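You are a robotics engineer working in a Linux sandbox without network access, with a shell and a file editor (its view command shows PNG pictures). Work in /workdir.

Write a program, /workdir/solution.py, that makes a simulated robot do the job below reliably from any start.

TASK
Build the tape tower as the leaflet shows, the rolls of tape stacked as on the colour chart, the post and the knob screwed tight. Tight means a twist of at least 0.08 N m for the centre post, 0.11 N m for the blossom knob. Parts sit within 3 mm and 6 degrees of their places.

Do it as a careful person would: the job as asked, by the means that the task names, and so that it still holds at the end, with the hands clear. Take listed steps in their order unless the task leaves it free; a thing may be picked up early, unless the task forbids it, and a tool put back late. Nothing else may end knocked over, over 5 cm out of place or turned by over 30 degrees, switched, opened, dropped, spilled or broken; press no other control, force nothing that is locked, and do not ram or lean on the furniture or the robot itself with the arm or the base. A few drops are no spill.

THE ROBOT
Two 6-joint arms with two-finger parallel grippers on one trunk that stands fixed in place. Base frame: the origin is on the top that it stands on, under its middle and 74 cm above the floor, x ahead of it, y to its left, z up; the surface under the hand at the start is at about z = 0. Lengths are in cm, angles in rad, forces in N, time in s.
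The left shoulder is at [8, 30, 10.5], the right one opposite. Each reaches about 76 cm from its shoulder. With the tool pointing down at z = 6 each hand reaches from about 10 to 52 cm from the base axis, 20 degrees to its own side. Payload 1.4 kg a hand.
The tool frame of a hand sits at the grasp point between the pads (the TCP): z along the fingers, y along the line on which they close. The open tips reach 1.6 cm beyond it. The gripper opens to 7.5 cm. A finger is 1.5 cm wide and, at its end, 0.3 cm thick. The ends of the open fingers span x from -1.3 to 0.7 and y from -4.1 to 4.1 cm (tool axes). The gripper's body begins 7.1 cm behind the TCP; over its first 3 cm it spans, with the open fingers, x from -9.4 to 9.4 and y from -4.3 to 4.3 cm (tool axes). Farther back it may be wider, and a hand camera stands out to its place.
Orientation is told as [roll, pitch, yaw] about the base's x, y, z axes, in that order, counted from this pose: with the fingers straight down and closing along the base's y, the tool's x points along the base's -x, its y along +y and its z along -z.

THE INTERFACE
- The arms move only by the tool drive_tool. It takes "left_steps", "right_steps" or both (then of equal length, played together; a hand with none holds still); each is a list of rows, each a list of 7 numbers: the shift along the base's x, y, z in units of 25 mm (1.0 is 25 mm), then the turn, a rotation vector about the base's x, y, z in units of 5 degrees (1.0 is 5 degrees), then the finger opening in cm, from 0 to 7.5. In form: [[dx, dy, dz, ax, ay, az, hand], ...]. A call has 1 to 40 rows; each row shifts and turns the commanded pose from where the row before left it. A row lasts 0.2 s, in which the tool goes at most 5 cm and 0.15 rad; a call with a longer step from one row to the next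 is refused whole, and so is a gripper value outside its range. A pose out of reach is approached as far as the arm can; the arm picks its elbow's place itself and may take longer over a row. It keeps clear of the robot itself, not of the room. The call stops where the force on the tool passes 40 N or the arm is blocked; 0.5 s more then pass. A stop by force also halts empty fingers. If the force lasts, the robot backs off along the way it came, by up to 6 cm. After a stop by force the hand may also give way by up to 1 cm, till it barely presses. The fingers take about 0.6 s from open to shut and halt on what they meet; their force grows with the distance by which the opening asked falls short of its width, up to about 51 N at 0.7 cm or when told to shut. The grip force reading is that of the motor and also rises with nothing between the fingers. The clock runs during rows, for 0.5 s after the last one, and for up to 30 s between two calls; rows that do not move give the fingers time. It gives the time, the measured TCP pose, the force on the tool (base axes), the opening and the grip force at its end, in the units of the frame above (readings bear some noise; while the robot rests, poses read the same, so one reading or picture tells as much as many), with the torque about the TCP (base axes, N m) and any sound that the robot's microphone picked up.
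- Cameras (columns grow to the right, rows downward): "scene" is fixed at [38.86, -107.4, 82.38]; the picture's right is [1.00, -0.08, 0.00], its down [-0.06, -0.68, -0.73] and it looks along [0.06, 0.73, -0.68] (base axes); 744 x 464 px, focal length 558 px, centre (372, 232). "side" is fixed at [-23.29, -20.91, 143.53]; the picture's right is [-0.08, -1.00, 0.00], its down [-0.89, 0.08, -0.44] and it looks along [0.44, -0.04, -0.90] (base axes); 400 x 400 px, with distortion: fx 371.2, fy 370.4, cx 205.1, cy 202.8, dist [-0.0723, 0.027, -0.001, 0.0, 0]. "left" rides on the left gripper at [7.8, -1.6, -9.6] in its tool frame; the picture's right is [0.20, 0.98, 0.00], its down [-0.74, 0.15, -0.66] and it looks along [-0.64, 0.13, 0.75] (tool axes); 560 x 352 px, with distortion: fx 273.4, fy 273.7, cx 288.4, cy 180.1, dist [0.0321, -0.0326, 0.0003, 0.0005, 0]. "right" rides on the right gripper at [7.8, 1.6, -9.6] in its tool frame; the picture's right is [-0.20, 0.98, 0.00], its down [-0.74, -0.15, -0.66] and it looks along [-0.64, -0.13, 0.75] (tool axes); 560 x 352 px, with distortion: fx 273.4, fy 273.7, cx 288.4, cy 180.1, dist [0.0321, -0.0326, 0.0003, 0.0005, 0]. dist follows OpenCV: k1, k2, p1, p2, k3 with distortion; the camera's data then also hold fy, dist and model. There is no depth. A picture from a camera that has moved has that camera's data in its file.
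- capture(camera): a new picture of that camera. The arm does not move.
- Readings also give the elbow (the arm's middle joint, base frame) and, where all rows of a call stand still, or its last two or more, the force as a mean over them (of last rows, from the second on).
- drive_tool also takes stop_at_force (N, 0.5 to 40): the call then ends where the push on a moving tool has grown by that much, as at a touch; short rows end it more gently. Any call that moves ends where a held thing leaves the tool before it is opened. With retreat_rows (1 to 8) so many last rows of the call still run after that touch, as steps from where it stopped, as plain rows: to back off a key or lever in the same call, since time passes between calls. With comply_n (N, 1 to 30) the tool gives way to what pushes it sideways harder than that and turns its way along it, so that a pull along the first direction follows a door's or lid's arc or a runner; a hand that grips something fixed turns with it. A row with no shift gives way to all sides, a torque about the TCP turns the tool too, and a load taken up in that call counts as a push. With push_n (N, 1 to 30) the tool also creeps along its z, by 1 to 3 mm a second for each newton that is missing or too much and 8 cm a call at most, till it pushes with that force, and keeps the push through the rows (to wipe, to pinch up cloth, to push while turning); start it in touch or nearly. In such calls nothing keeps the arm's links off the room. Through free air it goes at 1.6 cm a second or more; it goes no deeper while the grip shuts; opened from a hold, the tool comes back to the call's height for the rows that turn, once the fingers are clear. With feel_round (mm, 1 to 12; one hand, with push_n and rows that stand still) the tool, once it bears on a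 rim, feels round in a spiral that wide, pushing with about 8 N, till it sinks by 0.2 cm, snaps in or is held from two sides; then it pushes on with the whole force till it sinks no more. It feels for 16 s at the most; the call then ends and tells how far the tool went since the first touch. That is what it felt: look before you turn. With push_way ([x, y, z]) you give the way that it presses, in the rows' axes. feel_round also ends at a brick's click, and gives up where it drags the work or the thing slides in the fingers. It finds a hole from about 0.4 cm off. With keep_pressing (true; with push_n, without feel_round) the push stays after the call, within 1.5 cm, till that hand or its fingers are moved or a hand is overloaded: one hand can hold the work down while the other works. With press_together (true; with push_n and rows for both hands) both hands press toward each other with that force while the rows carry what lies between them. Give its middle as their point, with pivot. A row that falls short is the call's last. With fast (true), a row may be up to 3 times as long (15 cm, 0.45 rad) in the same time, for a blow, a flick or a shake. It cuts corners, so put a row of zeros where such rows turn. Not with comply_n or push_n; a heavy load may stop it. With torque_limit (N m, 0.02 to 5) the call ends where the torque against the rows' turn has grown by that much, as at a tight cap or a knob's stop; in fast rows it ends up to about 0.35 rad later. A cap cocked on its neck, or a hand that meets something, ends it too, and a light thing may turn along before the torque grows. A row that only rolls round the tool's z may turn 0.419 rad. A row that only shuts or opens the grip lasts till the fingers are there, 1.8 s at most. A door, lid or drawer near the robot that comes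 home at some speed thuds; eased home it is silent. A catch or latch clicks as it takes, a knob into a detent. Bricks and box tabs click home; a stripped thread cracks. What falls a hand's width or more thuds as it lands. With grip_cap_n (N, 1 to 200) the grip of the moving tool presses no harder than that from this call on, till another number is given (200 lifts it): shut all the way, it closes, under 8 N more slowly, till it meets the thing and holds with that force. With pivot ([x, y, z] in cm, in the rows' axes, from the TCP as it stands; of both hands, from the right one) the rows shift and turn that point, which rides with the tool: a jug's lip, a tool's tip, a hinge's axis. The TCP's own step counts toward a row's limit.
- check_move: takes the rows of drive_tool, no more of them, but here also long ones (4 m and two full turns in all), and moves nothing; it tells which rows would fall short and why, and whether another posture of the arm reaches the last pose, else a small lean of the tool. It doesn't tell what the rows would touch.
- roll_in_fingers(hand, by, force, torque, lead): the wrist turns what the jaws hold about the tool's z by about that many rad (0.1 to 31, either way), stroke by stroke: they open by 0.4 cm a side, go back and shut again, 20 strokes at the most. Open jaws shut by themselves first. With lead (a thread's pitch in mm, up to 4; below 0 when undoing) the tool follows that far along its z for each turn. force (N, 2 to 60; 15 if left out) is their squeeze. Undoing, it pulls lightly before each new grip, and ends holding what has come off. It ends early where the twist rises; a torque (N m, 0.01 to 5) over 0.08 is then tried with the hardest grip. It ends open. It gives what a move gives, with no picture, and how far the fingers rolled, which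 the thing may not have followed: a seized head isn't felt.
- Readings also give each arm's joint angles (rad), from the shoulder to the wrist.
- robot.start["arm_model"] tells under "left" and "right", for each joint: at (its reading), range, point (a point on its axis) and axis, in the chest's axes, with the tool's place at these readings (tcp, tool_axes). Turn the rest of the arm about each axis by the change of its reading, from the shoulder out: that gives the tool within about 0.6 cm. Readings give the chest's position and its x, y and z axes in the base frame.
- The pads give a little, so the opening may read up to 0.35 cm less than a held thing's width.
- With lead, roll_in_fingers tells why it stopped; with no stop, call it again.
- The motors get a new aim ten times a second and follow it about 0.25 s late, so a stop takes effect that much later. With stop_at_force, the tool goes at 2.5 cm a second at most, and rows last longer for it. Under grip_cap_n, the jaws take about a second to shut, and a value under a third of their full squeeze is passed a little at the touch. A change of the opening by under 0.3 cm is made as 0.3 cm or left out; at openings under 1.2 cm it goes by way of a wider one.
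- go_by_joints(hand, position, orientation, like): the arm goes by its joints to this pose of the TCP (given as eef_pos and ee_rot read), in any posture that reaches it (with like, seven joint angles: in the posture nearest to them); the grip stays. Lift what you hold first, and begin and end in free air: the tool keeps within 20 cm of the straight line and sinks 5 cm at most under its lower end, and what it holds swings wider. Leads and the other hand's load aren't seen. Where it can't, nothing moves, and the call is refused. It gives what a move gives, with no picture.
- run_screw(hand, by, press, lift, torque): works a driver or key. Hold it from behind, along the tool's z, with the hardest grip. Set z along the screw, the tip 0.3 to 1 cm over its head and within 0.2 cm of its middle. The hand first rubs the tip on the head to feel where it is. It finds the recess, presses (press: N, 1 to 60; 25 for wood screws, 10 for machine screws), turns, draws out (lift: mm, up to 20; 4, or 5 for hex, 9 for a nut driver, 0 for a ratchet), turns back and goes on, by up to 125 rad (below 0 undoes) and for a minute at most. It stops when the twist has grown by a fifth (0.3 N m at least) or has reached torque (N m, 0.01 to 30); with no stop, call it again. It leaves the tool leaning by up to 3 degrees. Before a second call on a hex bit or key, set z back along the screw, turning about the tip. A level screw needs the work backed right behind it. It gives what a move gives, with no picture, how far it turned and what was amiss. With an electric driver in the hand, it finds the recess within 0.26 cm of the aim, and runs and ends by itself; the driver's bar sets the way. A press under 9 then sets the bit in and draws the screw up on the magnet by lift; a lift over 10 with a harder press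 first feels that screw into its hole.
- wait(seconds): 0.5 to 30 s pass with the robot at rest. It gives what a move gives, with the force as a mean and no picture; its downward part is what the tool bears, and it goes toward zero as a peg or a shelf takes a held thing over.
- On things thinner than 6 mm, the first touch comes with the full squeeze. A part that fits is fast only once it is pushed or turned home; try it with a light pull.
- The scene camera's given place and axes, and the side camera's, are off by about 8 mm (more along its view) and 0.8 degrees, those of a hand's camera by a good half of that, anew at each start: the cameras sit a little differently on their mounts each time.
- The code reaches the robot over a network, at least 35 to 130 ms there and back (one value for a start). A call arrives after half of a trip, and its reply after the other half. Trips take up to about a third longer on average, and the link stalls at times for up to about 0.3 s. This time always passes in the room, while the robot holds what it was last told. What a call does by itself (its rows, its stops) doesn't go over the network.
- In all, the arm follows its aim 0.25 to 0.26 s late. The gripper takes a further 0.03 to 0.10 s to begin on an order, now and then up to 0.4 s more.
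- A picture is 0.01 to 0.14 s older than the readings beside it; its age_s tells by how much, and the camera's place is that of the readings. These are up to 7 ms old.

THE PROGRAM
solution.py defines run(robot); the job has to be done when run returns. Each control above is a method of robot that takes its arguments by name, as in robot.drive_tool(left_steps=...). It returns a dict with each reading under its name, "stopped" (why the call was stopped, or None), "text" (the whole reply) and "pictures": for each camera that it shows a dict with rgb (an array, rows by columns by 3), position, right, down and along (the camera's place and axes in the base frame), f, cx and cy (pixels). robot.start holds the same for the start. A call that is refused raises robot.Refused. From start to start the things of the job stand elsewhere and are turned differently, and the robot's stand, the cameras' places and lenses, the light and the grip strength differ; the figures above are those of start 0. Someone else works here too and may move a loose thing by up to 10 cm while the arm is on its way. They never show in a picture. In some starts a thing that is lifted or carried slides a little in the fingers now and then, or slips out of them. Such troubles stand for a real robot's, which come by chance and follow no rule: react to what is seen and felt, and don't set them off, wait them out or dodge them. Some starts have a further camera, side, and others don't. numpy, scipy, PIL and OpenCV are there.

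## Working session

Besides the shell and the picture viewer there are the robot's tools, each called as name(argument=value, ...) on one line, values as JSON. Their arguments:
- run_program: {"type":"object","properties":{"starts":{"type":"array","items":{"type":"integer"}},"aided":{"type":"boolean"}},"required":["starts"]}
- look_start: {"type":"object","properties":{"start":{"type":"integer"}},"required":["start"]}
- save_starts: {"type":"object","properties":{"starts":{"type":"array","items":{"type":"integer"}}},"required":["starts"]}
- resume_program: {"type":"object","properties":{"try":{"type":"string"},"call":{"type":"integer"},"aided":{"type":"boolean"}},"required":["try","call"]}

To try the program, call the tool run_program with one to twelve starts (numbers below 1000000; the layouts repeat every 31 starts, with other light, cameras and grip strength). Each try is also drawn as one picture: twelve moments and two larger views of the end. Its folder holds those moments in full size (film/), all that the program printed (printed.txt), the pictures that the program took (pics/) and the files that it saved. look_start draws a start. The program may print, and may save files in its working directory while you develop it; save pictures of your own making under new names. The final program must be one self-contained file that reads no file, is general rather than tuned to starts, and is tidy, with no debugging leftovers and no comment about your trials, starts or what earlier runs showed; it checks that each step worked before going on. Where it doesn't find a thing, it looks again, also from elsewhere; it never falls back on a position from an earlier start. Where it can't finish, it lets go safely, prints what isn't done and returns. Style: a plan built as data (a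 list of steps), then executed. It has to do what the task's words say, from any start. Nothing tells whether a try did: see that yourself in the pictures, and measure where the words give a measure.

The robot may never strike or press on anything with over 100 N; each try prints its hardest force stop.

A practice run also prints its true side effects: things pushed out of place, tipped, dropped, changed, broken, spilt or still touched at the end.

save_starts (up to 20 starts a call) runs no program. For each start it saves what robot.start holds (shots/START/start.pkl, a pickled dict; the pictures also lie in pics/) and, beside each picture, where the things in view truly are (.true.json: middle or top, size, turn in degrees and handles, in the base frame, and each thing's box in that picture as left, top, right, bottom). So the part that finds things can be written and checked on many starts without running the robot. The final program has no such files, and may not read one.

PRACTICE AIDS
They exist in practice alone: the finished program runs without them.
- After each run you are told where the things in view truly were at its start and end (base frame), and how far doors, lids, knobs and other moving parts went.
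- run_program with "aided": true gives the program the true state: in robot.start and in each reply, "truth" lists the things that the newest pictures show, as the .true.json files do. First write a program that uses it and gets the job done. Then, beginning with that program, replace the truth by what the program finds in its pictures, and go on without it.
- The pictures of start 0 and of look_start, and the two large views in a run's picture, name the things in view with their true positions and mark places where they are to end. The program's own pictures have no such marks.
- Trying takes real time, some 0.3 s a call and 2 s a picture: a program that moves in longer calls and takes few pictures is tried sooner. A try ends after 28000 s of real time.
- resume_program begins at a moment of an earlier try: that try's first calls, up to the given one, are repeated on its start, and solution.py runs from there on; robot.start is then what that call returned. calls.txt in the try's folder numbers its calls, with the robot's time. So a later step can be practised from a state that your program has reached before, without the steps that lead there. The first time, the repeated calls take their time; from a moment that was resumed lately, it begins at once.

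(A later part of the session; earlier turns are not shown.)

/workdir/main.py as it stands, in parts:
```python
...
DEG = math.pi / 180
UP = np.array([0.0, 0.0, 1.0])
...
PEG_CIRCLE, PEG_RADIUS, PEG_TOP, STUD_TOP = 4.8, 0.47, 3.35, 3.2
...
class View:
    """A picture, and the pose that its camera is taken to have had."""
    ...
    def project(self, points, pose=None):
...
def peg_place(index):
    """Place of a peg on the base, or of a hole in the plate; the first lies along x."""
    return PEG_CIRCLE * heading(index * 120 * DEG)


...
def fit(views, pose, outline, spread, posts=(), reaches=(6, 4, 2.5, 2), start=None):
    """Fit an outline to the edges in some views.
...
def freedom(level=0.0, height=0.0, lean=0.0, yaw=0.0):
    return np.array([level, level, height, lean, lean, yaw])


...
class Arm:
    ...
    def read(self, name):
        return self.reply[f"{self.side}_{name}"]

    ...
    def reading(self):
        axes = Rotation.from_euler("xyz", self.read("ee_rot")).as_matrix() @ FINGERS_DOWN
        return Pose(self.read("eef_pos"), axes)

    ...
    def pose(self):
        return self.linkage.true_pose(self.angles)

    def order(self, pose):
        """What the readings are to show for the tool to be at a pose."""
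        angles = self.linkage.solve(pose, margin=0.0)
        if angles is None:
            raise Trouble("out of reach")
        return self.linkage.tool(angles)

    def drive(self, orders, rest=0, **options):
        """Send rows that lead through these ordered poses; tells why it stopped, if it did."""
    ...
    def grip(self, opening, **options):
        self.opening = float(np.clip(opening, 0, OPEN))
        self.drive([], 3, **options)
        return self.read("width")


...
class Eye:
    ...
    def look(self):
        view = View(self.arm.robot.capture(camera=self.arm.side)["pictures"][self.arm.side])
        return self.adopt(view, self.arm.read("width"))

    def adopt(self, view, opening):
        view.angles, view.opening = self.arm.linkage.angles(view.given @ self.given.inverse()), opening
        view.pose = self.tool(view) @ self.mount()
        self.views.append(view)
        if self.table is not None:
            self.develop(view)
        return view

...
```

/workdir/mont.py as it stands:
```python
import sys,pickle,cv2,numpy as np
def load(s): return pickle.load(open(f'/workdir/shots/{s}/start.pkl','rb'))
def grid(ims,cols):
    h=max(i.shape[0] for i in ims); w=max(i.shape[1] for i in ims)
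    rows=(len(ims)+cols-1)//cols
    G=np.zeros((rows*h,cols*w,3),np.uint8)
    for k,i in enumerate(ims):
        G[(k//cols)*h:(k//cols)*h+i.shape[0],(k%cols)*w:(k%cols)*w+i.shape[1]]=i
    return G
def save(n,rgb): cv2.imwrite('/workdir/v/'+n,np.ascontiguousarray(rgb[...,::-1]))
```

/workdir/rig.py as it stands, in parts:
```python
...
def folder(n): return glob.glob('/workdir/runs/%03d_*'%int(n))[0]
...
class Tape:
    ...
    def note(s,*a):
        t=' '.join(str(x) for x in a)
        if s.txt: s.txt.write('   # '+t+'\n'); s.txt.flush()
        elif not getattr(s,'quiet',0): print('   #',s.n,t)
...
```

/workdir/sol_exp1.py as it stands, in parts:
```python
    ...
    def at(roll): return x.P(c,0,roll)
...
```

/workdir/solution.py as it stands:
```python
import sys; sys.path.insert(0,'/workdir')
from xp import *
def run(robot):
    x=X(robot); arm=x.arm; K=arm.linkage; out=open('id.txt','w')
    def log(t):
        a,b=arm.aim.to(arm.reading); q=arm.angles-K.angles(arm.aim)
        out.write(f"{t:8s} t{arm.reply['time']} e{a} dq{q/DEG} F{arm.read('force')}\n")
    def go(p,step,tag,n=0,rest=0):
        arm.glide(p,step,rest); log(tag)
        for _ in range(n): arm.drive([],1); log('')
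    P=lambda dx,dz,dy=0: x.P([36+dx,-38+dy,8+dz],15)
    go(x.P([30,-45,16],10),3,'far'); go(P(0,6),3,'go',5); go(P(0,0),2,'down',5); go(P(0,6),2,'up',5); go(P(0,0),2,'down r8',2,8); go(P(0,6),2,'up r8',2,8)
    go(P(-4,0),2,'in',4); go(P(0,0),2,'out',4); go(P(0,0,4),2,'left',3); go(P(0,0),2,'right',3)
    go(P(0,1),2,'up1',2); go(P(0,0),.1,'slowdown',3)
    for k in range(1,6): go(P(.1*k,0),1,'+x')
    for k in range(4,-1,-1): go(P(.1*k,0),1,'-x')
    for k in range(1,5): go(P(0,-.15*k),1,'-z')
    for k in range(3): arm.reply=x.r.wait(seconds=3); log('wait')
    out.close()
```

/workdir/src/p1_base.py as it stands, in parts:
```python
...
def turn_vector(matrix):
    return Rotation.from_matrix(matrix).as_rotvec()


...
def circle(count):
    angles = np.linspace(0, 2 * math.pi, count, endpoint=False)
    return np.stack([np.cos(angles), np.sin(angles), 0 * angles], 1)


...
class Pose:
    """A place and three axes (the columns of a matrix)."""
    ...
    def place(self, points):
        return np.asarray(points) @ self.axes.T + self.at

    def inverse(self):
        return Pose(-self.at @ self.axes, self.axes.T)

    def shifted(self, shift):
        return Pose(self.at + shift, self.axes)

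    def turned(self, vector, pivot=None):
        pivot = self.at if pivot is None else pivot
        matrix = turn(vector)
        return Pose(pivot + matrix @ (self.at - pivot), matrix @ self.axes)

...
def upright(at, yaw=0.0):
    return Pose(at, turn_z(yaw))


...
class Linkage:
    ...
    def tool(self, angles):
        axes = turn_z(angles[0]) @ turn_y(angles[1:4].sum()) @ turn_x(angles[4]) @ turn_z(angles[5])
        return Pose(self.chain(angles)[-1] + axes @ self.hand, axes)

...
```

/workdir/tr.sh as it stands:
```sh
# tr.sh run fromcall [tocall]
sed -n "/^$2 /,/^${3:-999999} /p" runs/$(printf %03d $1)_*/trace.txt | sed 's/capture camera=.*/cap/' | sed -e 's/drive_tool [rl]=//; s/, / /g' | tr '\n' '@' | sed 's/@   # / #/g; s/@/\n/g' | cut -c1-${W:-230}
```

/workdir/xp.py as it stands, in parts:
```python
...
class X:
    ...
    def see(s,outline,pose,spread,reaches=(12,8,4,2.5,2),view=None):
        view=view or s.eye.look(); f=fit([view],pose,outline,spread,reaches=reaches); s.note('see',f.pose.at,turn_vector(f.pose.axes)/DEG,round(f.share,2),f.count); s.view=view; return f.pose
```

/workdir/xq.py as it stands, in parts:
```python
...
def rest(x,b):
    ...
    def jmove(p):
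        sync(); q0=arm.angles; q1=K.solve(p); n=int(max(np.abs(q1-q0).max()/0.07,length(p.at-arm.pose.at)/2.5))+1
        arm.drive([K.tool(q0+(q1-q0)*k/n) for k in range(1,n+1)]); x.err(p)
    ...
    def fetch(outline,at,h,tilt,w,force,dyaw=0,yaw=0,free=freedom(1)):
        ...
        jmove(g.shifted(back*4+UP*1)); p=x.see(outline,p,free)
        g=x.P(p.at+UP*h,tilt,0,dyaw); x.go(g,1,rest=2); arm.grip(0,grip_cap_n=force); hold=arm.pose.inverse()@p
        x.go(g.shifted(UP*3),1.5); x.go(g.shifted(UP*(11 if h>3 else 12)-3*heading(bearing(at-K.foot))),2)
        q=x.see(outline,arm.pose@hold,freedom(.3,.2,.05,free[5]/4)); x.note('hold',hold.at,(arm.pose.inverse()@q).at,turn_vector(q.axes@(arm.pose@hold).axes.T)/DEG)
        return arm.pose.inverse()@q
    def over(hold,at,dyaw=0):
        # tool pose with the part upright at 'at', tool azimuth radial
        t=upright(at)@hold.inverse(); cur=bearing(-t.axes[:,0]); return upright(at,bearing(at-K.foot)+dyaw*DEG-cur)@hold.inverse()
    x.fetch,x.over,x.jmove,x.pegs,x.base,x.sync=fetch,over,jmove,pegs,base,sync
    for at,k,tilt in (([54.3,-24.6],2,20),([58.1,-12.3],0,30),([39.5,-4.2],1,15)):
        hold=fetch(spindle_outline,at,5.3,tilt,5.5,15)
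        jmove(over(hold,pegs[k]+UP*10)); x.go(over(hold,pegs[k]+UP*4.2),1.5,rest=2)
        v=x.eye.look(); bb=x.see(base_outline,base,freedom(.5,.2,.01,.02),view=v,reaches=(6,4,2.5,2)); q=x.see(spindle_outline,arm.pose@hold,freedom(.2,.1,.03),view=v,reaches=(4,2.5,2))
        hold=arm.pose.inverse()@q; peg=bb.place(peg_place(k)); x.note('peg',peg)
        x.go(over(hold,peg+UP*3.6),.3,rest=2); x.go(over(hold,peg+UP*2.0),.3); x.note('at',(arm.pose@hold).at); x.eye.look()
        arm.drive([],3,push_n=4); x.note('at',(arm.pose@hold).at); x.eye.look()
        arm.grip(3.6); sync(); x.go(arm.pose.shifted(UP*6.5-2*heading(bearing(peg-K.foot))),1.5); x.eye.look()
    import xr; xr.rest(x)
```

run_program(starts=[13])

```text
start 13: the program ran to its end; ended at 71 s after 67 calls; force stops 0; side effects: none; picture: runs/013_start13/film.png
truly, at the start (base frame, cm): wooden spindle middle [54.6, -25.4, 3.8], turned -140.0 degrees; wooden spindle middle [58.5, -13.0, 3.8], turned -71.0 degrees; wooden spindle middle [39.9, -4.8, 3.8], turned 70.0 degrees; red tape roll middle [28.0, -15.5, 0.8], turned -92.0 degrees; orange tape roll middle [52.0, -37.2, 0.8], turned 137.0 degrees; yellow tape roll middle [25.5, -30.1, 0.8], turned -87.0 degrees; white tape roll middle [53.2, -8.3, 0.8], turned 108.0 degrees; blue tape roll middle [33.1, -43.6, 0.8], turned 55.0 degrees; teal tape roll middle [36.6, -9.9, 0.8], turned -119.0 degrees; green tape roll middle [73.3, -47.5, 0.8], turned -39.0 degrees; grey tape roll middle [18.5, -11.0, 0.8], turned 84.0 degrees; black tape roll middle [29.6, 8.4, 0.8], turned -7.0 degrees; brown tape roll middle [47.4, -52.5, 0.8], turned 86.0 degrees; purple tape roll middle [17.3, -21.6, 0.8], turned 38.0 degrees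; pink tape roll middle [55.9, -47.7, 0.8], turned 153.0 degrees; pink top plate middle [65.9, -30.4, 1.0], turned 133.0 degrees
truly, at the end (base frame, cm): wooden spindle middle [54.6, -25.4, 3.8], turned -140.0 degrees; wooden spindle middle [58.5, -13.0, 3.8], turned -71.0 degrees; wooden spindle middle [39.9, -4.8, 3.8], turned 70.0 degrees; red tape roll middle [28.0, -15.5, 0.8], turned -92.0 degrees; orange tape roll middle [52.0, -37.2, 0.8], turned 137.0 degrees; yellow tape roll middle [25.5, -30.1, 0.8], turned -87.0 degrees; white tape roll middle [53.2, -8.3, 0.8], turned 108.0 degrees; blue tape roll middle [33.1, -43.6, 0.8], turned 55.0 degrees; teal tape roll middle [36.6, -9.9, 0.8], turned -119.0 degrees; green tape roll middle [73.3, -47.5, 0.8], turned -39.0 degrees; grey tape roll middle [18.5, -11.0, 0.8], turned 84.0 degrees; black tape roll middle [29.6, 8.4, 0.8], turned -7.0 degrees; brown tape roll middle [47.4, -52.5, 0.8], turned 86.0 degrees; purple tape roll middle [17.3, -21.6, 0.8], turned 38.0 degrees; pink tape roll middle [55.9, -47.7, 0.8], turned 153.0 degrees; pink top plate middle [65.9, -30.4, 1.0], turned 133.0 degrees
```

```bash
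cd /workdir && cat runs/013*/id.txt | tr -s ' '
```

```text
far t2.2 e[ 0.1 0. -0.21] dq[-0.15 0.55 -0.11 0.02 -0.54 -0.34] F[-0.4, -1.7, -0.8]
go t3.7 e[-0.14 0.06 0.13] dq[ 0.03 -0.36 0.11 0.19 -0.03 -0. ] F[3.9, -1.2, 2.8]
 t4.5 e[-0.17 0.03 0.06] dq[-0.04 -0.37 0.27 0.09 -0.03 -0.01] F[0.6, 0.7, -0.2]
 t5.2 e[-0.17 0.03 0.05] dq[-0.04 -0.37 0.3 0.07 -0.03 -0.01] F[0.1, -0.5, 0.0]
 t6.0 e[-0.17 0.03 0.05] dq[-0.04 -0.37 0.3 0.07 -0.03 -0.01] F[0.4, -0.7, 0.5]
 t6.8 e[-0.17 0.03 0.05] dq[-0.04 -0.37 0.3 0.07 -0.03 -0.01] F[0.4, -1.2, 0.7]
 t7.5 e[-0.17 0.03 0.05] dq[-0.04 -0.37 0.3 0.07 -0.03 -0.01] F[0.9, -0.4, 0.1]
down t8.9 e[-0.14 -0.02 0.26] dq[-0.05 -0.63 0.13 0.21 0.03 -0.14] F[0.9, -0.3, 0.6]
 t9.6 e[-0.14 -0.03 0.27] dq[-0.07 -0.63 0.1 0.23 0.03 -0.15] F[0.2, 0.1, 0.7]
 t10.4 e[-0.14 -0.03 0.27] dq[-0.07 -0.63 0.1 0.23 0.03 -0.15] F[0.1, -0.3, 1.3]
 t11.1 e[-0.15 -0.03 0.26] dq[-0.08 -0.65 0.14 0.21 0.03 -0.16] F[-0.6, -0.4, 0.5]
 t11.9 e[-0.15 -0.03 0.26] dq[-0.08 -0.65 0.14 0.21 0.03 -0.16] F[0.3, 0.0, 0.1]
 t12.7 e[-0.15 -0.03 0.26] dq[-0.08 -0.65 0.14 0.21 0.03 -0.16] F[1.0, 0.4, 0.3]
up t14.0 e[-0.14 0.11 -0.01] dq[ 0.12 -0.36 0.42 -0.06 -0.01 0.08] F[1.1, -1.0, 0.1]
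 t14.8 e[-0.14 0.09 -0.01] dq[ 0.08 -0.35 0.41 -0.06 -0.02 0.05] F[-0.9, -0.3, -0.3]
 t15.5 e[-0.14 0.09 -0.01] dq[ 0.08 -0.35 0.41 -0.06 -0.02 0.05] F[-0.1, 0.3, -0.5]
 t16.3 e[-0.14 0.09 -0.01] dq[ 0.08 -0.35 0.41 -0.06 -0.02 0.05] F[-0.6, -0.5, -0.3]
 t17.1 e[-0.14 0.09 -0. ] dq[ 0.08 -0.35 0.39 -0.04 -0.02 0.05] F[-0.5, -0.9, -0.9]
 t17.8 e[-0.14 0.09 -0. ] dq[ 0.08 -0.35 0.39 -0.04 -0.02 0.05] F[-0.4, -0.1, -0.4]
down r8 t20.8 e[-0.02 -0.01 0.27] dq[-0.04 -0.39 -0.17 0.27 -0.08 -0.12] F[0.2, -0.5, 0.4]
 t21.6 e[-0.02 -0.01 0.27] dq[-0.04 -0.39 -0.17 0.27 -0.08 -0.12] F[0.3, 0.2, 0.4]
 t22.5 e[-0.02 -0.01 0.27] dq[-0.04 -0.39 -0.17 0.27 -0.08 -0.12] F[0.7, -0.3, 0.0]
up r8 t25.4 e[-0.03 -0.01 -0.12] dq[-0.04 0.03 0.24 -0.16 -0.03 -0.02] F[-0.6, 0.4, -1.1]
 t26.2 e[-0.03 -0.01 -0.11] dq[-0.04 0.04 0.21 -0.13 -0.03 -0.02] F[-0.6, 0.0, -1.2]
 t26.9 e[-0.03 -0.01 -0.11] dq[-0.04 0.04 0.21 -0.13 -0.03 -0.02] F[0.1, -0.6, 0.3]
in t28.3 e[-0.07 -0.09 0. ] dq[-0.27 0.07 -0.08 0.18 -0.19 -0.5 ] F[3.4, -1.2, 1.8]
 t29.1 e[-0.05 -0.07 -0.02] dq[-0.15 0.1 -0.06 0.13 -0.05 -0.38] F[0.6, -1.1, 0.6]
 t29.8 e[-0.05 -0.07 -0.02] dq[-0.15 0.1 -0.06 0.13 -0.05 -0.38] F[1.2, 0.6, -0.3]
 t30.6 e[-0.05 -0.07 -0.02] dq[-0.15 0.1 -0.06 0.13 -0.05 -0.38] F[0.9, 0.5, 0.2]
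 t31.4 e[-0.05 -0.07 -0.02] dq[-0.15 0.1 -0.06 0.13 -0.05 -0.38] F[0.8, -0.3, 0.4]
out t32.5 e[-0.15 -0.01 0.09] dq[-0.1 -0.49 0.35 -0.04 -0.07 -0.12] F[-5.6, 1.5, -2.3]
 t33.3 e[-0.11 -0.02 0.11] dq[-0.1 -0.41 0.21 0.02 -0.07 -0.12] F[-1.0, 1.1, -0.2]
 t34.0 e[-0.11 -0.02 0.11] dq[-0.1 -0.41 0.21 0.02 -0.07 -0.12] F[-1.5, -0.1, -0.1]
 t34.8 e[-0.11 -0.02 0.11] dq[-0.1 -0.41 0.21 0.02 -0.07 -0.12] F[-0.9, -0.3, 0.1]
 t35.6 e[-0.11 -0.02 0.11] dq[-0.1 -0.41 0.21 0.02 -0.07 -0.12] F[-2.0, 0.5, -1.6]
left t36.5 e[ 0.05 -0.14 -0.02] dq[-0.26 0.17 -0.13 -0.03 -0.07 -0.21] F[1.2, -0.8, 0.0]
 t37.3 e[ 0.05 -0.14 -0.02] dq[-0.26 0.17 -0.13 -0.03 -0.07 -0.21] F[-0.1, -0.8, -0.1]
 t38.1 e[ 0.04 -0.14 -0.02] dq[-0.26 0.14 -0.1 -0.03 -0.07 -0.22] F[1.1, 0.1, -0.2]
 t38.8 e[ 0.04 -0.14 -0.02] dq[-0.26 0.14 -0.1 -0.03 -0.07 -0.22] F[1.0, -0.3, 0.6]
right t39.8 e[ 0.12 0.03 -0.05] dq[ 0.11 0.3 -0.22 -0.03 -0.04 -0.04] F[-1.4, 0.9, 0.2]
 t40.5 e[ 0.12 0.04 -0.05] dq[ 0.12 0.3 -0.22 -0.03 -0.03 -0.02] F[-1.0, 0.1, 0.2]
 t41.3 e[ 0.12 0.04 -0.05] dq[ 0.12 0.3 -0.22 -0.03 -0.03 -0.02] F[-0.9, 0.2, 0.4]
 t42.0 e[ 0.12 0.04 -0.05] dq[ 0.12 0.3 -0.22 -0.03 -0.03 -0.02] F[-1.1, 1.0, -0.4]
up1 t42.8 e[-0.01 0.07 -0.27] dq[ 0.06 0.38 0.18 -0.15 -0.14 -0.09] F[-0.8, 0.3, -0.9]
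 t43.6 e[-0.01 0.08 -0.27] dq[ 0.07 0.37 0.18 -0.15 -0.14 -0.08] F[0.1, -0.5, 0.1]
 t44.3 e[-0.01 0.07 -0.27] dq[ 0.06 0.38 0.18 -0.15 -0.14 -0.09] F[0.6, 0.3, -0.5]
slowdown t47.1 e[0.09 0.03 0.21] dq[ 0.09 -0.01 -0.46 0.36 -0.05 -0.06] F[0.2, 0.0, 0.2]
 t47.8 e[0.09 0.03 0.21] dq[ 0.09 -0.01 -0.46 0.36 -0.05 -0.06] F[0.4, -0.5, 0.2]
 t48.6 e[0.09 0.03 0.21] dq[ 0.09 -0.01 -0.46 0.36 -0.05 -0.06] F[0.6, -0.8, 0.6]
 t49.3 e[0.09 0.03 0.21] dq[ 0.09 -0.01 -0.46 0.36 -0.05 -0.06] F[0.5, 0.8, 0.1]
+x t50.1 e[0.01 0.07 0.15] dq[ 0.11 -0.06 -0.27 0.34 -0.03 0.01] F[-0.7, -0.5, -0.5]
+x t50.9 e[-0.07 0.04 0.16] dq[ 0.02 -0.22 -0.13 0.34 -0.04 -0.04] F[-1.9, 0.5, -0.8]
+x t51.6 e[-0.17 0.04 0.16] dq[-0.03 -0.42 0.1 0.32 -0.03 -0.03] F[-2.0, 0.4, -0.8]
+x t52.4 e[-0.16 -0.04 0.1 ] dq[-0.22 -0.33 0.14 0.2 -0.17 -0.12] F[0.2, -0.2, -0.6]
+x t53.2 e[-0.09 0.05 0.06] dq[ 0.03 -0.12 -0.01 0.26 0.01 0.11] F[-3.6, 1.0, -2.1]
-x t53.9 e[0. 0.01 0.06] dq[-0.06 -0.01 -0.13 0.15 -0.16 -0.08] F[0.5, -0.2, -0.3]
-x t54.7 e[0.06 0.02 0.01] dq[-0.01 0.22 -0.29 0.18 -0.15 -0.08] F[1.4, -0.6, 0.7]
-x t55.4 e[0.15 0.02 0.04] dq[ 0.03 0.4 -0.55 0.27 -0.16 -0.08] F[0.9, -0.7, -0.8]
-x t56.2 e[ 0.08 0.05 -0.02] dq[ 0.05 0.37 -0.38 0.25 -0.13 0. ] F[1.5, -0.5, 0.7]
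-x t56.9 e[0.11 0.1 0.06] dq[ 0.17 0.26 -0.44 0.3 -0.13 0.02] F[4.7, -1.4, 0.1]
-z t57.8 e[0.06 0.05 0.13] dq[ 0.04 0.27 -0.61 0.58 -0.14 -0.05] F[2.0, -0.2, 0.8]
-z t58.5 e[-0.03 0.06 0.08] dq[ 0.02 0.13 -0.34 0.51 -0.15 -0.07] F[2.1, 0.2, 0.5]
-z t59.3 e[-0.04 0.02 0.11] dq[-0.06 0.11 -0.4 0.57 -0.16 -0.15] F[0.8, 0.7, 0.1]
-z t60.0 e[-0.06 0.02 0.16] dq[-0.07 0. -0.39 0.62 -0.14 -0.04] F[-0.2, 0.5, 0.0]
wait t63.6 e[-0.06 0.02 0.16] dq[-0.07 0. -0.39 0.62 -0.14 -0.04] F[0.2, 0.3, -0.6]
wait t67.1 e[-0.07 0.01 0.15] dq[-0.09 -0.01 -0.35 0.59 -0.15 -0.07] F[1.0, 0.3, 0.0]
wait t70.7 e[-0.07 0.01 0.15] dq[-0.09 -0.01 -0.35 0.59 -0.15 -0.07] F[0.6, -0.2, 0.6]
```

```bash
cd /workdir
cp sol_exp1.py solution.py; python3 - <<'EOF'
s=open('xq.py').read()
a=s.index("        x.go(over(hold,peg+UP*3.6)"); b=s.index("        arm.grip(3.6)")
s=s[:a]+"""        ok=creep(hold,peg,4.2,2.0)
        if not ok:
            x.eye.look(); arm.grip(0,grip_cap_n=200); arm.drive([],3,push_n=8,feel_round=4,push_way=[0,0,-1]); x.note('at',(arm.pose@hold).at-peg); 
        x.eye.look()
"""+s[b:]
s=s.replace("    x.fetch,x.over","""    def creep(hold,at,z0,z1,step=0.2,dyaw=0):
        z=z0; lows=[]
        while True:
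            now=(arm.pose@hold).at[2]; z=max(min(z,now)-step,now-0.3)
            a,b=arm.reading.to(arm.order(over(hold,at*[1,1,0]+UP*z,dyaw))); arm.drive([arm.aim.turned(b).shifted(a)])
            p=arm.pose@hold; x.note('at',p.at-at*[1,1,0],round(p.lean/DEG,1),'lag',arm.reading.at-arm.aim.at); lows.append(p.at[2])
            if len(lows)>3 and lows[-4]-lows[-1]<0.15 or lows[-1]<z1-0.3: return lows[-1]<z1+0.4
    x.creep=creep
    x.fetch,x.over""")
open('xq.py','w').write(s)
EOF
echo '[12,161]' > resume.json
```

```text
(no output)
```

resume_program(try="012_start13", call=161)

```text
start 13: the program ran to its end; ended at 411 s after 71 calls; force stops 0; side effects: none; picture: runs/014_start13/film.png
truly, at the start (base frame, cm): wooden spindle middle [54.6, -25.4, 3.8], turned -140.0 degrees; wooden spindle middle [58.5, -13.0, 3.8], turned -71.0 degrees; wooden spindle middle [39.9, -4.8, 3.8], turned 70.0 degrees; red tape roll middle [28.0, -15.5, 0.8], turned -92.0 degrees; orange tape roll middle [52.0, -37.2, 0.8], turned 137.0 degrees; yellow tape roll middle [25.5, -30.1, 0.8], turned -87.0 degrees; white tape roll middle [53.2, -8.3, 0.8], turned 108.0 degrees; blue tape roll middle [33.1, -43.6, 0.8], turned 55.0 degrees; teal tape roll middle [36.6, -9.9, 0.8], turned -119.0 degrees; green tape roll middle [73.3, -47.5, 0.8], turned -39.0 degrees; grey tape roll middle [18.5, -11.0, 0.8], turned 84.0 degrees; black tape roll middle [29.6, 8.4, 0.8], turned -7.0 degrees; brown tape roll middle [47.4, -52.5, 0.8], turned 86.0 degrees; purple tape roll middle [17.3, -21.6, 0.8], turned 38.0 degrees; pink tape roll middle [55.9, -47.7, 0.8], turned 153.0 degrees; pink top plate middle [65.9, -30.4, 1.0], turned 133.0 degrees
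truly, at the end (base frame, cm): wooden spindle middle [51.1, -22.5, 2.5], turned -26.0 degrees; wooden spindle middle [40.5, -17.2, 5.8], turned -69.0 degrees; wooden spindle middle [43.1, -25.2, 3.4], turned 89.0 degrees; red tape roll middle [28.0, -15.5, 0.8], turned -92.0 degrees; orange tape roll middle [52.0, -37.2, 0.8], turned 137.0 degrees; yellow tape roll middle [25.5, -30.1, 0.8], turned -87.0 degrees; white tape roll middle [53.2, -8.3, 0.8], turned 108.0 degrees; blue tape roll middle [33.1, -43.6, 0.8], turned 55.0 degrees; teal tape roll middle [36.6, -9.9, 0.8], turned -119.0 degrees; green tape roll middle [73.3, -47.5, 0.8], turned -39.0 degrees; grey tape roll middle [18.5, -11.0, 0.8], turned 84.0 degrees; black tape roll middle [29.6, 8.4, 0.8], turned -7.0 degrees; brown tape roll middle [47.4, -52.5, 0.8], turned 86.0 degrees; purple tape roll middle [17.3, -21.6, 0.8], turned 38.0 degrees; pink tape roll middle [55.9, -47.7, 0.8], turned 153.0 degrees; pink top plate middle [65.9, -30.4, 1.0], turned 133.0 degrees
```

```bash
cd /workdir; sh tr.sh 14 162 | sed 's/ d\[[^]]*\] r\[[^]]*\]//; s/-> t[0-9.]* \[[^]]*\]//; s/ T\[[^]]*\]//' | grep -e '#at' -e '#peg' | tr -s ' ' | sed 's/n1 w0.0 //; s/ w2.[^ ]*//'
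```

```text
162 F[0.4 0.1 0.2] #at [ 0.07 -0.01 4.37] 0.3 lag [ 0.1 -0.19 0.46]
163 F[-3.9 0.3 -2.1] #at [-0.1 -0.02 4.08] 0.0 lag [ 0. -0.21 0.47]
164 F[-0.6 -0.3 0.7] #at [-0.04 0.05 3.95] 0.0 lag [-0.03 -0.16 0.55]
165 F[3.1 -0.3 1.3] #at [0.02 0.09 3.74] 0.1 lag [-0.01 -0.07 0.61]
166 F[1.1 -0.7 1.3] #at [ 0.01 -0.03 3.42] 0.1 lag [ 0.01 -0.1 0.56]
167 F[2.6 0.1 2.8] #at [0.02 0.04 3.39] 0.1 lag [ 0.03 -0.06 0.73]
168 F[4.5 0.6 3.5] #at [0.08 0.06 3.39] 0.6 lag [ 0.07 -0.01 1.03]
169 F[0.0 0.1 2.7] #at [ 0.09 -0.04 3.34] 0.7 lag [ 0.11 -0.07 1.28]
172 n3 w0.0 push_n=8 feel_round=4 push_way=[0 0 -1] F[1.9 0.2 13.1] | the right tool went since the first touch: [0.01 0.03 0.01] #at [0.29
188 cap #see [ 41.5 -21.24 -0.07] [ 0.05 -0.05 105.96] 0.49 55 #see [ 40.49 -16.64 4.71] [-0.13 -0.32 1.92] 0.82 27 #peg [ 40.18 -16.62 -0.06]
189 F[1.3 0.3 -0.3] #at [-0.13 -0.18 4.04] 0.5 lag [ 0.14 -0.11 0.13]
190 F[4.4 2.5 1.0] #at [ 0.03 -0.05 4.04] 0.1 lag [ 0.17 -0.15 0.33]
191 F[1.0 -0.5 0.5] #at [0.01 0.09 3.73] 0.1 lag [ 0.16 -0.07 0.32]
192 F[0.0 -0.3 0.2] #at [-0.06 -0.04 3.51] 0.0 lag [ 0.1 -0.11 0.3 ]
193 F[0.5 0.2 1.7] #at [-0.09 -0.03 3.36] 0.0 lag [ 0.01 -0.15 0.35]
194 F[-0.4 0.1 0.1] #at [-0.03 -0.09 3.19] 0.3 lag [-0.04 -0.26 0.42]
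195 F[-0.9 -0.4 -0.2] #at [-0.14 0.03 2.86] 0.3 lag [-0.16 -0.22 0.37]
196 F[-1.7 -0.9 0.5] #at [-0.06 -0. 2.71] 0.4 lag [-0.19 -0.21 0.42]
197 F[0.4 0.3 0.6] #at [-0.05 0.04 2.28] 0.1 lag [-0.24 -0.17 0.24]
198 F[-0.3 -0.1 1.6] #at [-0.04 -0.07 2.25] 0.2 lag [-0.27 -0.24 0.41]
199 F[-1.3 -0.2 3.5] #at [-0.04 -0.03 2.04] 0.3 lag [-0.28 -0.26 0.5 ]
200 F[-1.2 -0.4 4.3] #at [ 0. -0.04 2.04] 0.4 lag [-0.3 -0.31 0.78]
201 F[-3.8 -1.1 5.1] #at [ 0. -0.01 2.02] 0.4 lag [-0.33 -0.33 1.05]
202 F[-4.6 -2.3 6.6] #at [-0.02 0.06 1.99] 0.5 lag [-0.38 -0.26 1.33]
218 cap #see [ 41.47 -21.32 -0.08] [ 0.29 0.05 105.35] 0.34 32 #see [ 38.13 -25.08 4.54] [ 0.18 -0.6 -28.51] 0.74 25 #peg [ 38.1 -24.73 -0.08]
219 F[-0.6 0.0 -1.1] #at [-0.09 -0.08 4.2 ] 0.1 lag [-0.15 -0.34 0.29]
220 F[-2.9 -0.8 -1.0] #at [-0.04 0.1 4.07] 0.3 lag [-0.18 -0.26 0.35]
221 F[-0.9 0.2 0.7] #at [0. 0.12 3.88] 0.3 lag [-0.15 -0.15 0.41]
222 F[1.7 0.2 0.3] #at [ 0.03 -0.03 3.5 ] 0.3 lag [-0.11 -0.15 0.31]
223 F[1.0 0.9 3.6] #at [ 0.05 -0.01 3.48] 0.2 lag [-0.07 -0.17 0.5 ]
224 F[2.5 0.5 5.1] #at [0.22 0.02 3.44] 0.6 lag [ 0.1 -0.14 0.75]
225 F[0.0 -0.6 2.9] #at [ 0.23 -0.01 3.42] 0.7 lag [ 0.28 -0.14 1.03]
228 n3 w0.0 push_n=8 feel_round=4 push_way=[0 0 -1] F[-1.9 -1.0 8.9] | the right tool went since the first touch: [0.03 0.01 0.01] #at [ 0.41 
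```

```bash
cd /workdir && grep -e '^17[0-3] ' -e '^22[6-9] ' -A1 runs/014*/trace.txt | cut -c1-330; cat > t3.py <<'EOF'
from xp import *
from mont import *
T=rig.read(rig.folder(14)+'/tape.pkl'); tp=rig.Tape(None,14); x=X(tp)
def overlay(v,items,box,k=5):
    x0,y0,x1,y1=box; im=cv2.resize(T[v.n][2]['pictures']['right']['rgb'][y0:y1,x0:x1],None,fx=k,fy=k,interpolation=cv2.INTER_CUBIC)
    for pose,o,c in items:
        P=v.project(pose.place(o(pose.inverse().place(v.pose.at)).points))
        for p in (P-[x0,y0]+.5)*k-.5: cv2.circle(im,tuple(np.round(p).astype(int).tolist()),1,c,-1)
    return im
ims=[]
for n,k,z in ((161,2,4.5),(170,2,3.35),(188,0,4.7),(203,0,2.0),(218,1,4.5),(226,1,3.35)):
    v=x.eye.adopt(View(T[n][2]['pictures']['right']),2.6); v.n=n
    b=fit([v],upright([41.5,-21.3,-.07],105.5*DEG),base_outline,freedom(.2,.1,.01,.02),reaches=(4,2.5,2)).pose
    peg=b.place(peg_place(k)); t=x.eye.tool(v)
    s=fit([v],upright(np.r_[peg[:2],z]),spindle_outline,freedom(.4,.2,.03),reaches=(10,6,4,2.5,2)).pose
    print(n,s.at-peg,turn_vector(s.axes)/DEG,(t.inverse()@s).at)
    ims.append(overlay(v,[(b,base_outline,(255,0,0)),(s,spindle_outline,(0,0,255))],(255,50,335,250),4))
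save('a.png',grid(ims,6))
EOF
python3 t3.py
```

```text
170 capture camera=right
171 drive_tool r=n3 d[0.0, 0.0, 0.0] r[0.0, 0.0, 0.0] w0.0 grip_cap_n=200 -> t316.4 [46.64, -23.35, 8.48] F[-0.4, -0.2, 3.8] T[-0.01, 0.06, -0.03] w2.54/50.9
172 drive_tool r=n3 d[0.0, 0.0, 0.0] r[0.0, 0.0, 0.0] w0.0 push_n=8 feel_round=4 push_way=[0, 0, -1] -> t333.6 [46.63, -23.25, 8.42] F[1.9, 0.2, 13.1] T[-0.01, 0.24, -0.03] w2.54/51.5 | the right tool went since the first touch: [0.01, 0.03, 0.01]
   # at [0.29 0.1  3.41]
173 capture camera=right
174 drive_tool r=n3 d[0.0, 0.0, 0.0] r[0.0, 0.0, 0.0] w3.6 -> t335.0 [45.99, -23.35, 6.47] F[0.5, -0.1, 1.8] T[-0.02, 0.03, -0.03] w3.64/0.1
--
226 capture camera=right
227 drive_tool r=n3 d[0.0, 0.0, 0.0] r[0.0, 0.0, 0.0] w0.0 grip_cap_n=200 -> t390.6 [38.76, -25.4, 8.64] F[1.3, 0.7, 3.8] T[0.03, 0.08, 0.01] w2.56/51.6
228 drive_tool r=n3 d[0.0, 0.0, 0.0] r[0.0, 0.0, 0.0] w0.0 push_n=8 feel_round=4 push_way=[0, 0, -1] -> t407.6 [38.8, -25.43, 8.58] F[-1.9, -1.0, 8.9] T[-0.04, 0.11, 0.0] w2.56/51.7 | the right tool went since the first touch: [0.03, 0.01, 0.01]
   # at [ 0.41 -0.02  3.45]
229 capture camera=right
230 drive_tool r=n3 d[0.0, 0.0, 0.0] r[0.0, 0.0, 0.0] w3.6 -> t409.0 [38.38, -25.5, 7.46] F[-2.9, -0.8, 2.9] T[0.06, -0.19, 0.06] w3.65/0.2
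161 [ 0.01 -0.15  4.64] [-0.1   0.07  0.  ] [1.84 0.04 4.66]
170 [ 0.08 -0.12  3.54] [-0.16  0.21 -0.  ] [1.89 0.03 4.61]
188 [ 0.26 -0.03  4.81] [-0.28 -0.11 -0.  ] [ 2.62 -0.03  4.39]
203 [-0.07  0.03  2.07] [ 0.16 -0.04 -0.  ] [ 2.65 -0.01  4.46]
218 [ 0.01 -0.35  4.65] [ 0.1  -0.19 -0.  ] [ 1.54 -0.06  4.87]
226 [ 0.05 -0.07  3.58] [-0.22  0.26 -0.  ] [ 1.72 -0.03  4.77]
```

View /workdir/v/a.png

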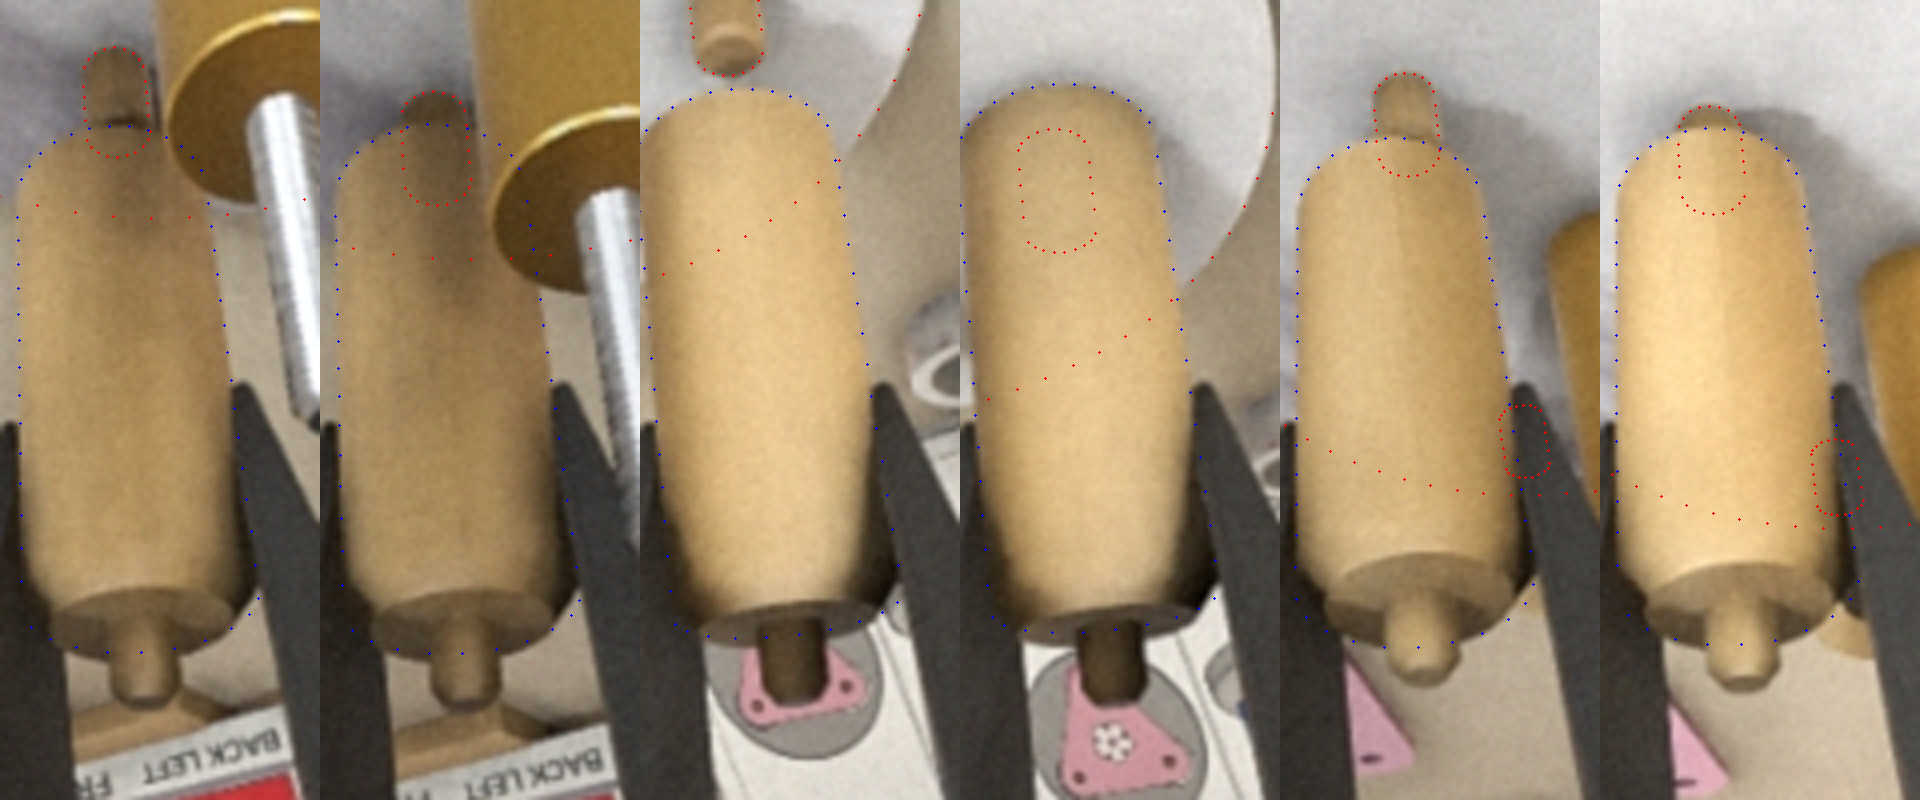

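```bash
cd /workdir && python3 - <<'EOF'
s=open('xq.py').read()
a=s.index("        ok=creep(hold,peg"); b=s.index("        arm.grip(3.6)")
s=s[:a]+"""        for attempt in range(4):
            ok=creep(hold,peg,4.2 if attempt==0 else 3.9,2.0)
            if ok: break
            v=x.eye.look(); bb=fit([v],base,base_outline,freedom(.2,.1,.01,.02),reaches=(4,2.5,2)).pose; peg=bb.place(peg_place(k))
            now=arm.pose@hold; q=x.see(spindle_outline,Pose(np.r_[now.at[:2],peg[2]+PEG_TOP],now.axes),freedom(.3,0,.03),view=v,reaches=(6,4,2.5,2)); x.note('off',q.at-peg)
            hold=x.eye.tool(v).inverse()@q; arm.drive([arm.aim.shifted(UP*1.6)])
        arm.drive([arm.aim.shifted(UP*.7)]); x.eye.look()
"""+s[b:]
s=s.replace("5.5,15)","5.5,15 if k==2 else 25)")
open('xq.py','w').write(s)
EOF
cat > xr.py <<'EOF'
from xp import *
def rest(x):
    arm=x.arm; K=arm.linkage
    for at,k,tilt,n in (([27.6,-15.05],0,15,0),([25.2,-29.6],1,15,0),([32.9,-43],1,15,1)):
        hold=x.fetch(ring_outline,at,2.0,tilt,6.0,12)
        peg=x.pegs[k]
        x.jmove(x.over(hold,peg+UP*11.5)); x.go(x.over(hold,peg+UP*10.0),1,rest=2); x.eye.look()
        x.creep(hold,peg,10,8.0,.3)
        x.go(x.over(hold,peg+UP*(2.2+1.5*n)),.8); x.note('at',(arm.pose@hold).at-peg); x.eye.look()
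        arm.grip(4.9); x.go(arm.pose.shifted(UP*11),1.5); x.eye.look()
    import xs; xs.rest(x)
EOF
echo "def rest(x): pass" > xs.py
echo '[14,169]' > resume.json
```

```text
(no output)
```

resume_program(try="014_start13", call=169)

```text
start 13: the program ran to its end; ended at 487 s after 174 calls; force stops 0; side effects: none; picture: runs/015_start13/film.png
truly, at the start (base frame, cm): wooden spindle middle [54.6, -25.4, 3.8], turned -140.0 degrees; wooden spindle middle [58.5, -13.0, 3.8], turned -71.0 degrees; wooden spindle middle [39.9, -4.8, 3.8], turned 70.0 degrees; red tape roll middle [28.0, -15.5, 0.8], turned -92.0 degrees; orange tape roll middle [52.0, -37.2, 0.8], turned 137.0 degrees; yellow tape roll middle [25.5, -30.1, 0.8], turned -87.0 degrees; white tape roll middle [53.2, -8.3, 0.8], turned 108.0 degrees; blue tape roll middle [33.1, -43.6, 0.8], turned 55.0 degrees; teal tape roll middle [36.6, -9.9, 0.8], turned -119.0 degrees; green tape roll middle [73.3, -47.5, 0.8], turned -39.0 degrees; grey tape roll middle [18.5, -11.0, 0.8], turned 84.0 degrees; black tape roll middle [29.6, 8.4, 0.8], turned -7.0 degrees; brown tape roll middle [47.4, -52.5, 0.8], turned 86.0 degrees; purple tape roll middle [17.3, -21.6, 0.8], turned 38.0 degrees; pink tape roll middle [55.9, -47.7, 0.8], turned 153.0 degrees; pink top plate middle [65.9, -30.4, 1.0], turned 133.0 degrees
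truly, at the end (base frame, cm): wooden spindle middle [46.3, -23.1, 5.8], turned -135.0 degrees; wooden spindle middle [40.3, -17.3, 5.8], turned -70.0 degrees; wooden spindle middle [38.3, -25.4, 5.8], turned 50.0 degrees; red tape roll middle [40.3, -17.4, 2.8], turned -105.0 degrees; orange tape roll middle [52.0, -37.2, 0.8], turned 137.0 degrees; yellow tape roll middle [25.5, -30.1, 0.8], turned -87.0 degrees; white tape roll middle [53.2, -8.3, 0.8], turned 108.0 degrees; blue tape roll middle [38.3, -25.2, 2.8], turned 90.0 degrees; teal tape roll middle [36.6, -9.9, 0.8], turned -119.0 degrees; green tape roll middle [73.3, -47.5, 0.8], turned -39.0 degrees; grey tape roll middle [18.5, -11.0, 0.8], turned 84.0 degrees; black tape roll middle [29.6, 8.4, 0.8], turned -7.0 degrees; brown tape roll middle [47.4, -52.5, 0.8], turned 86.0 degrees; purple tape roll middle [17.3, -21.6, 0.8], turned 38.0 degrees; pink tape roll middle [55.9, -47.7, 0.8], turned 153.0 degrees; pink top plate middle [65.9, -30.4, 1.0], turned 133.0 degrees
```

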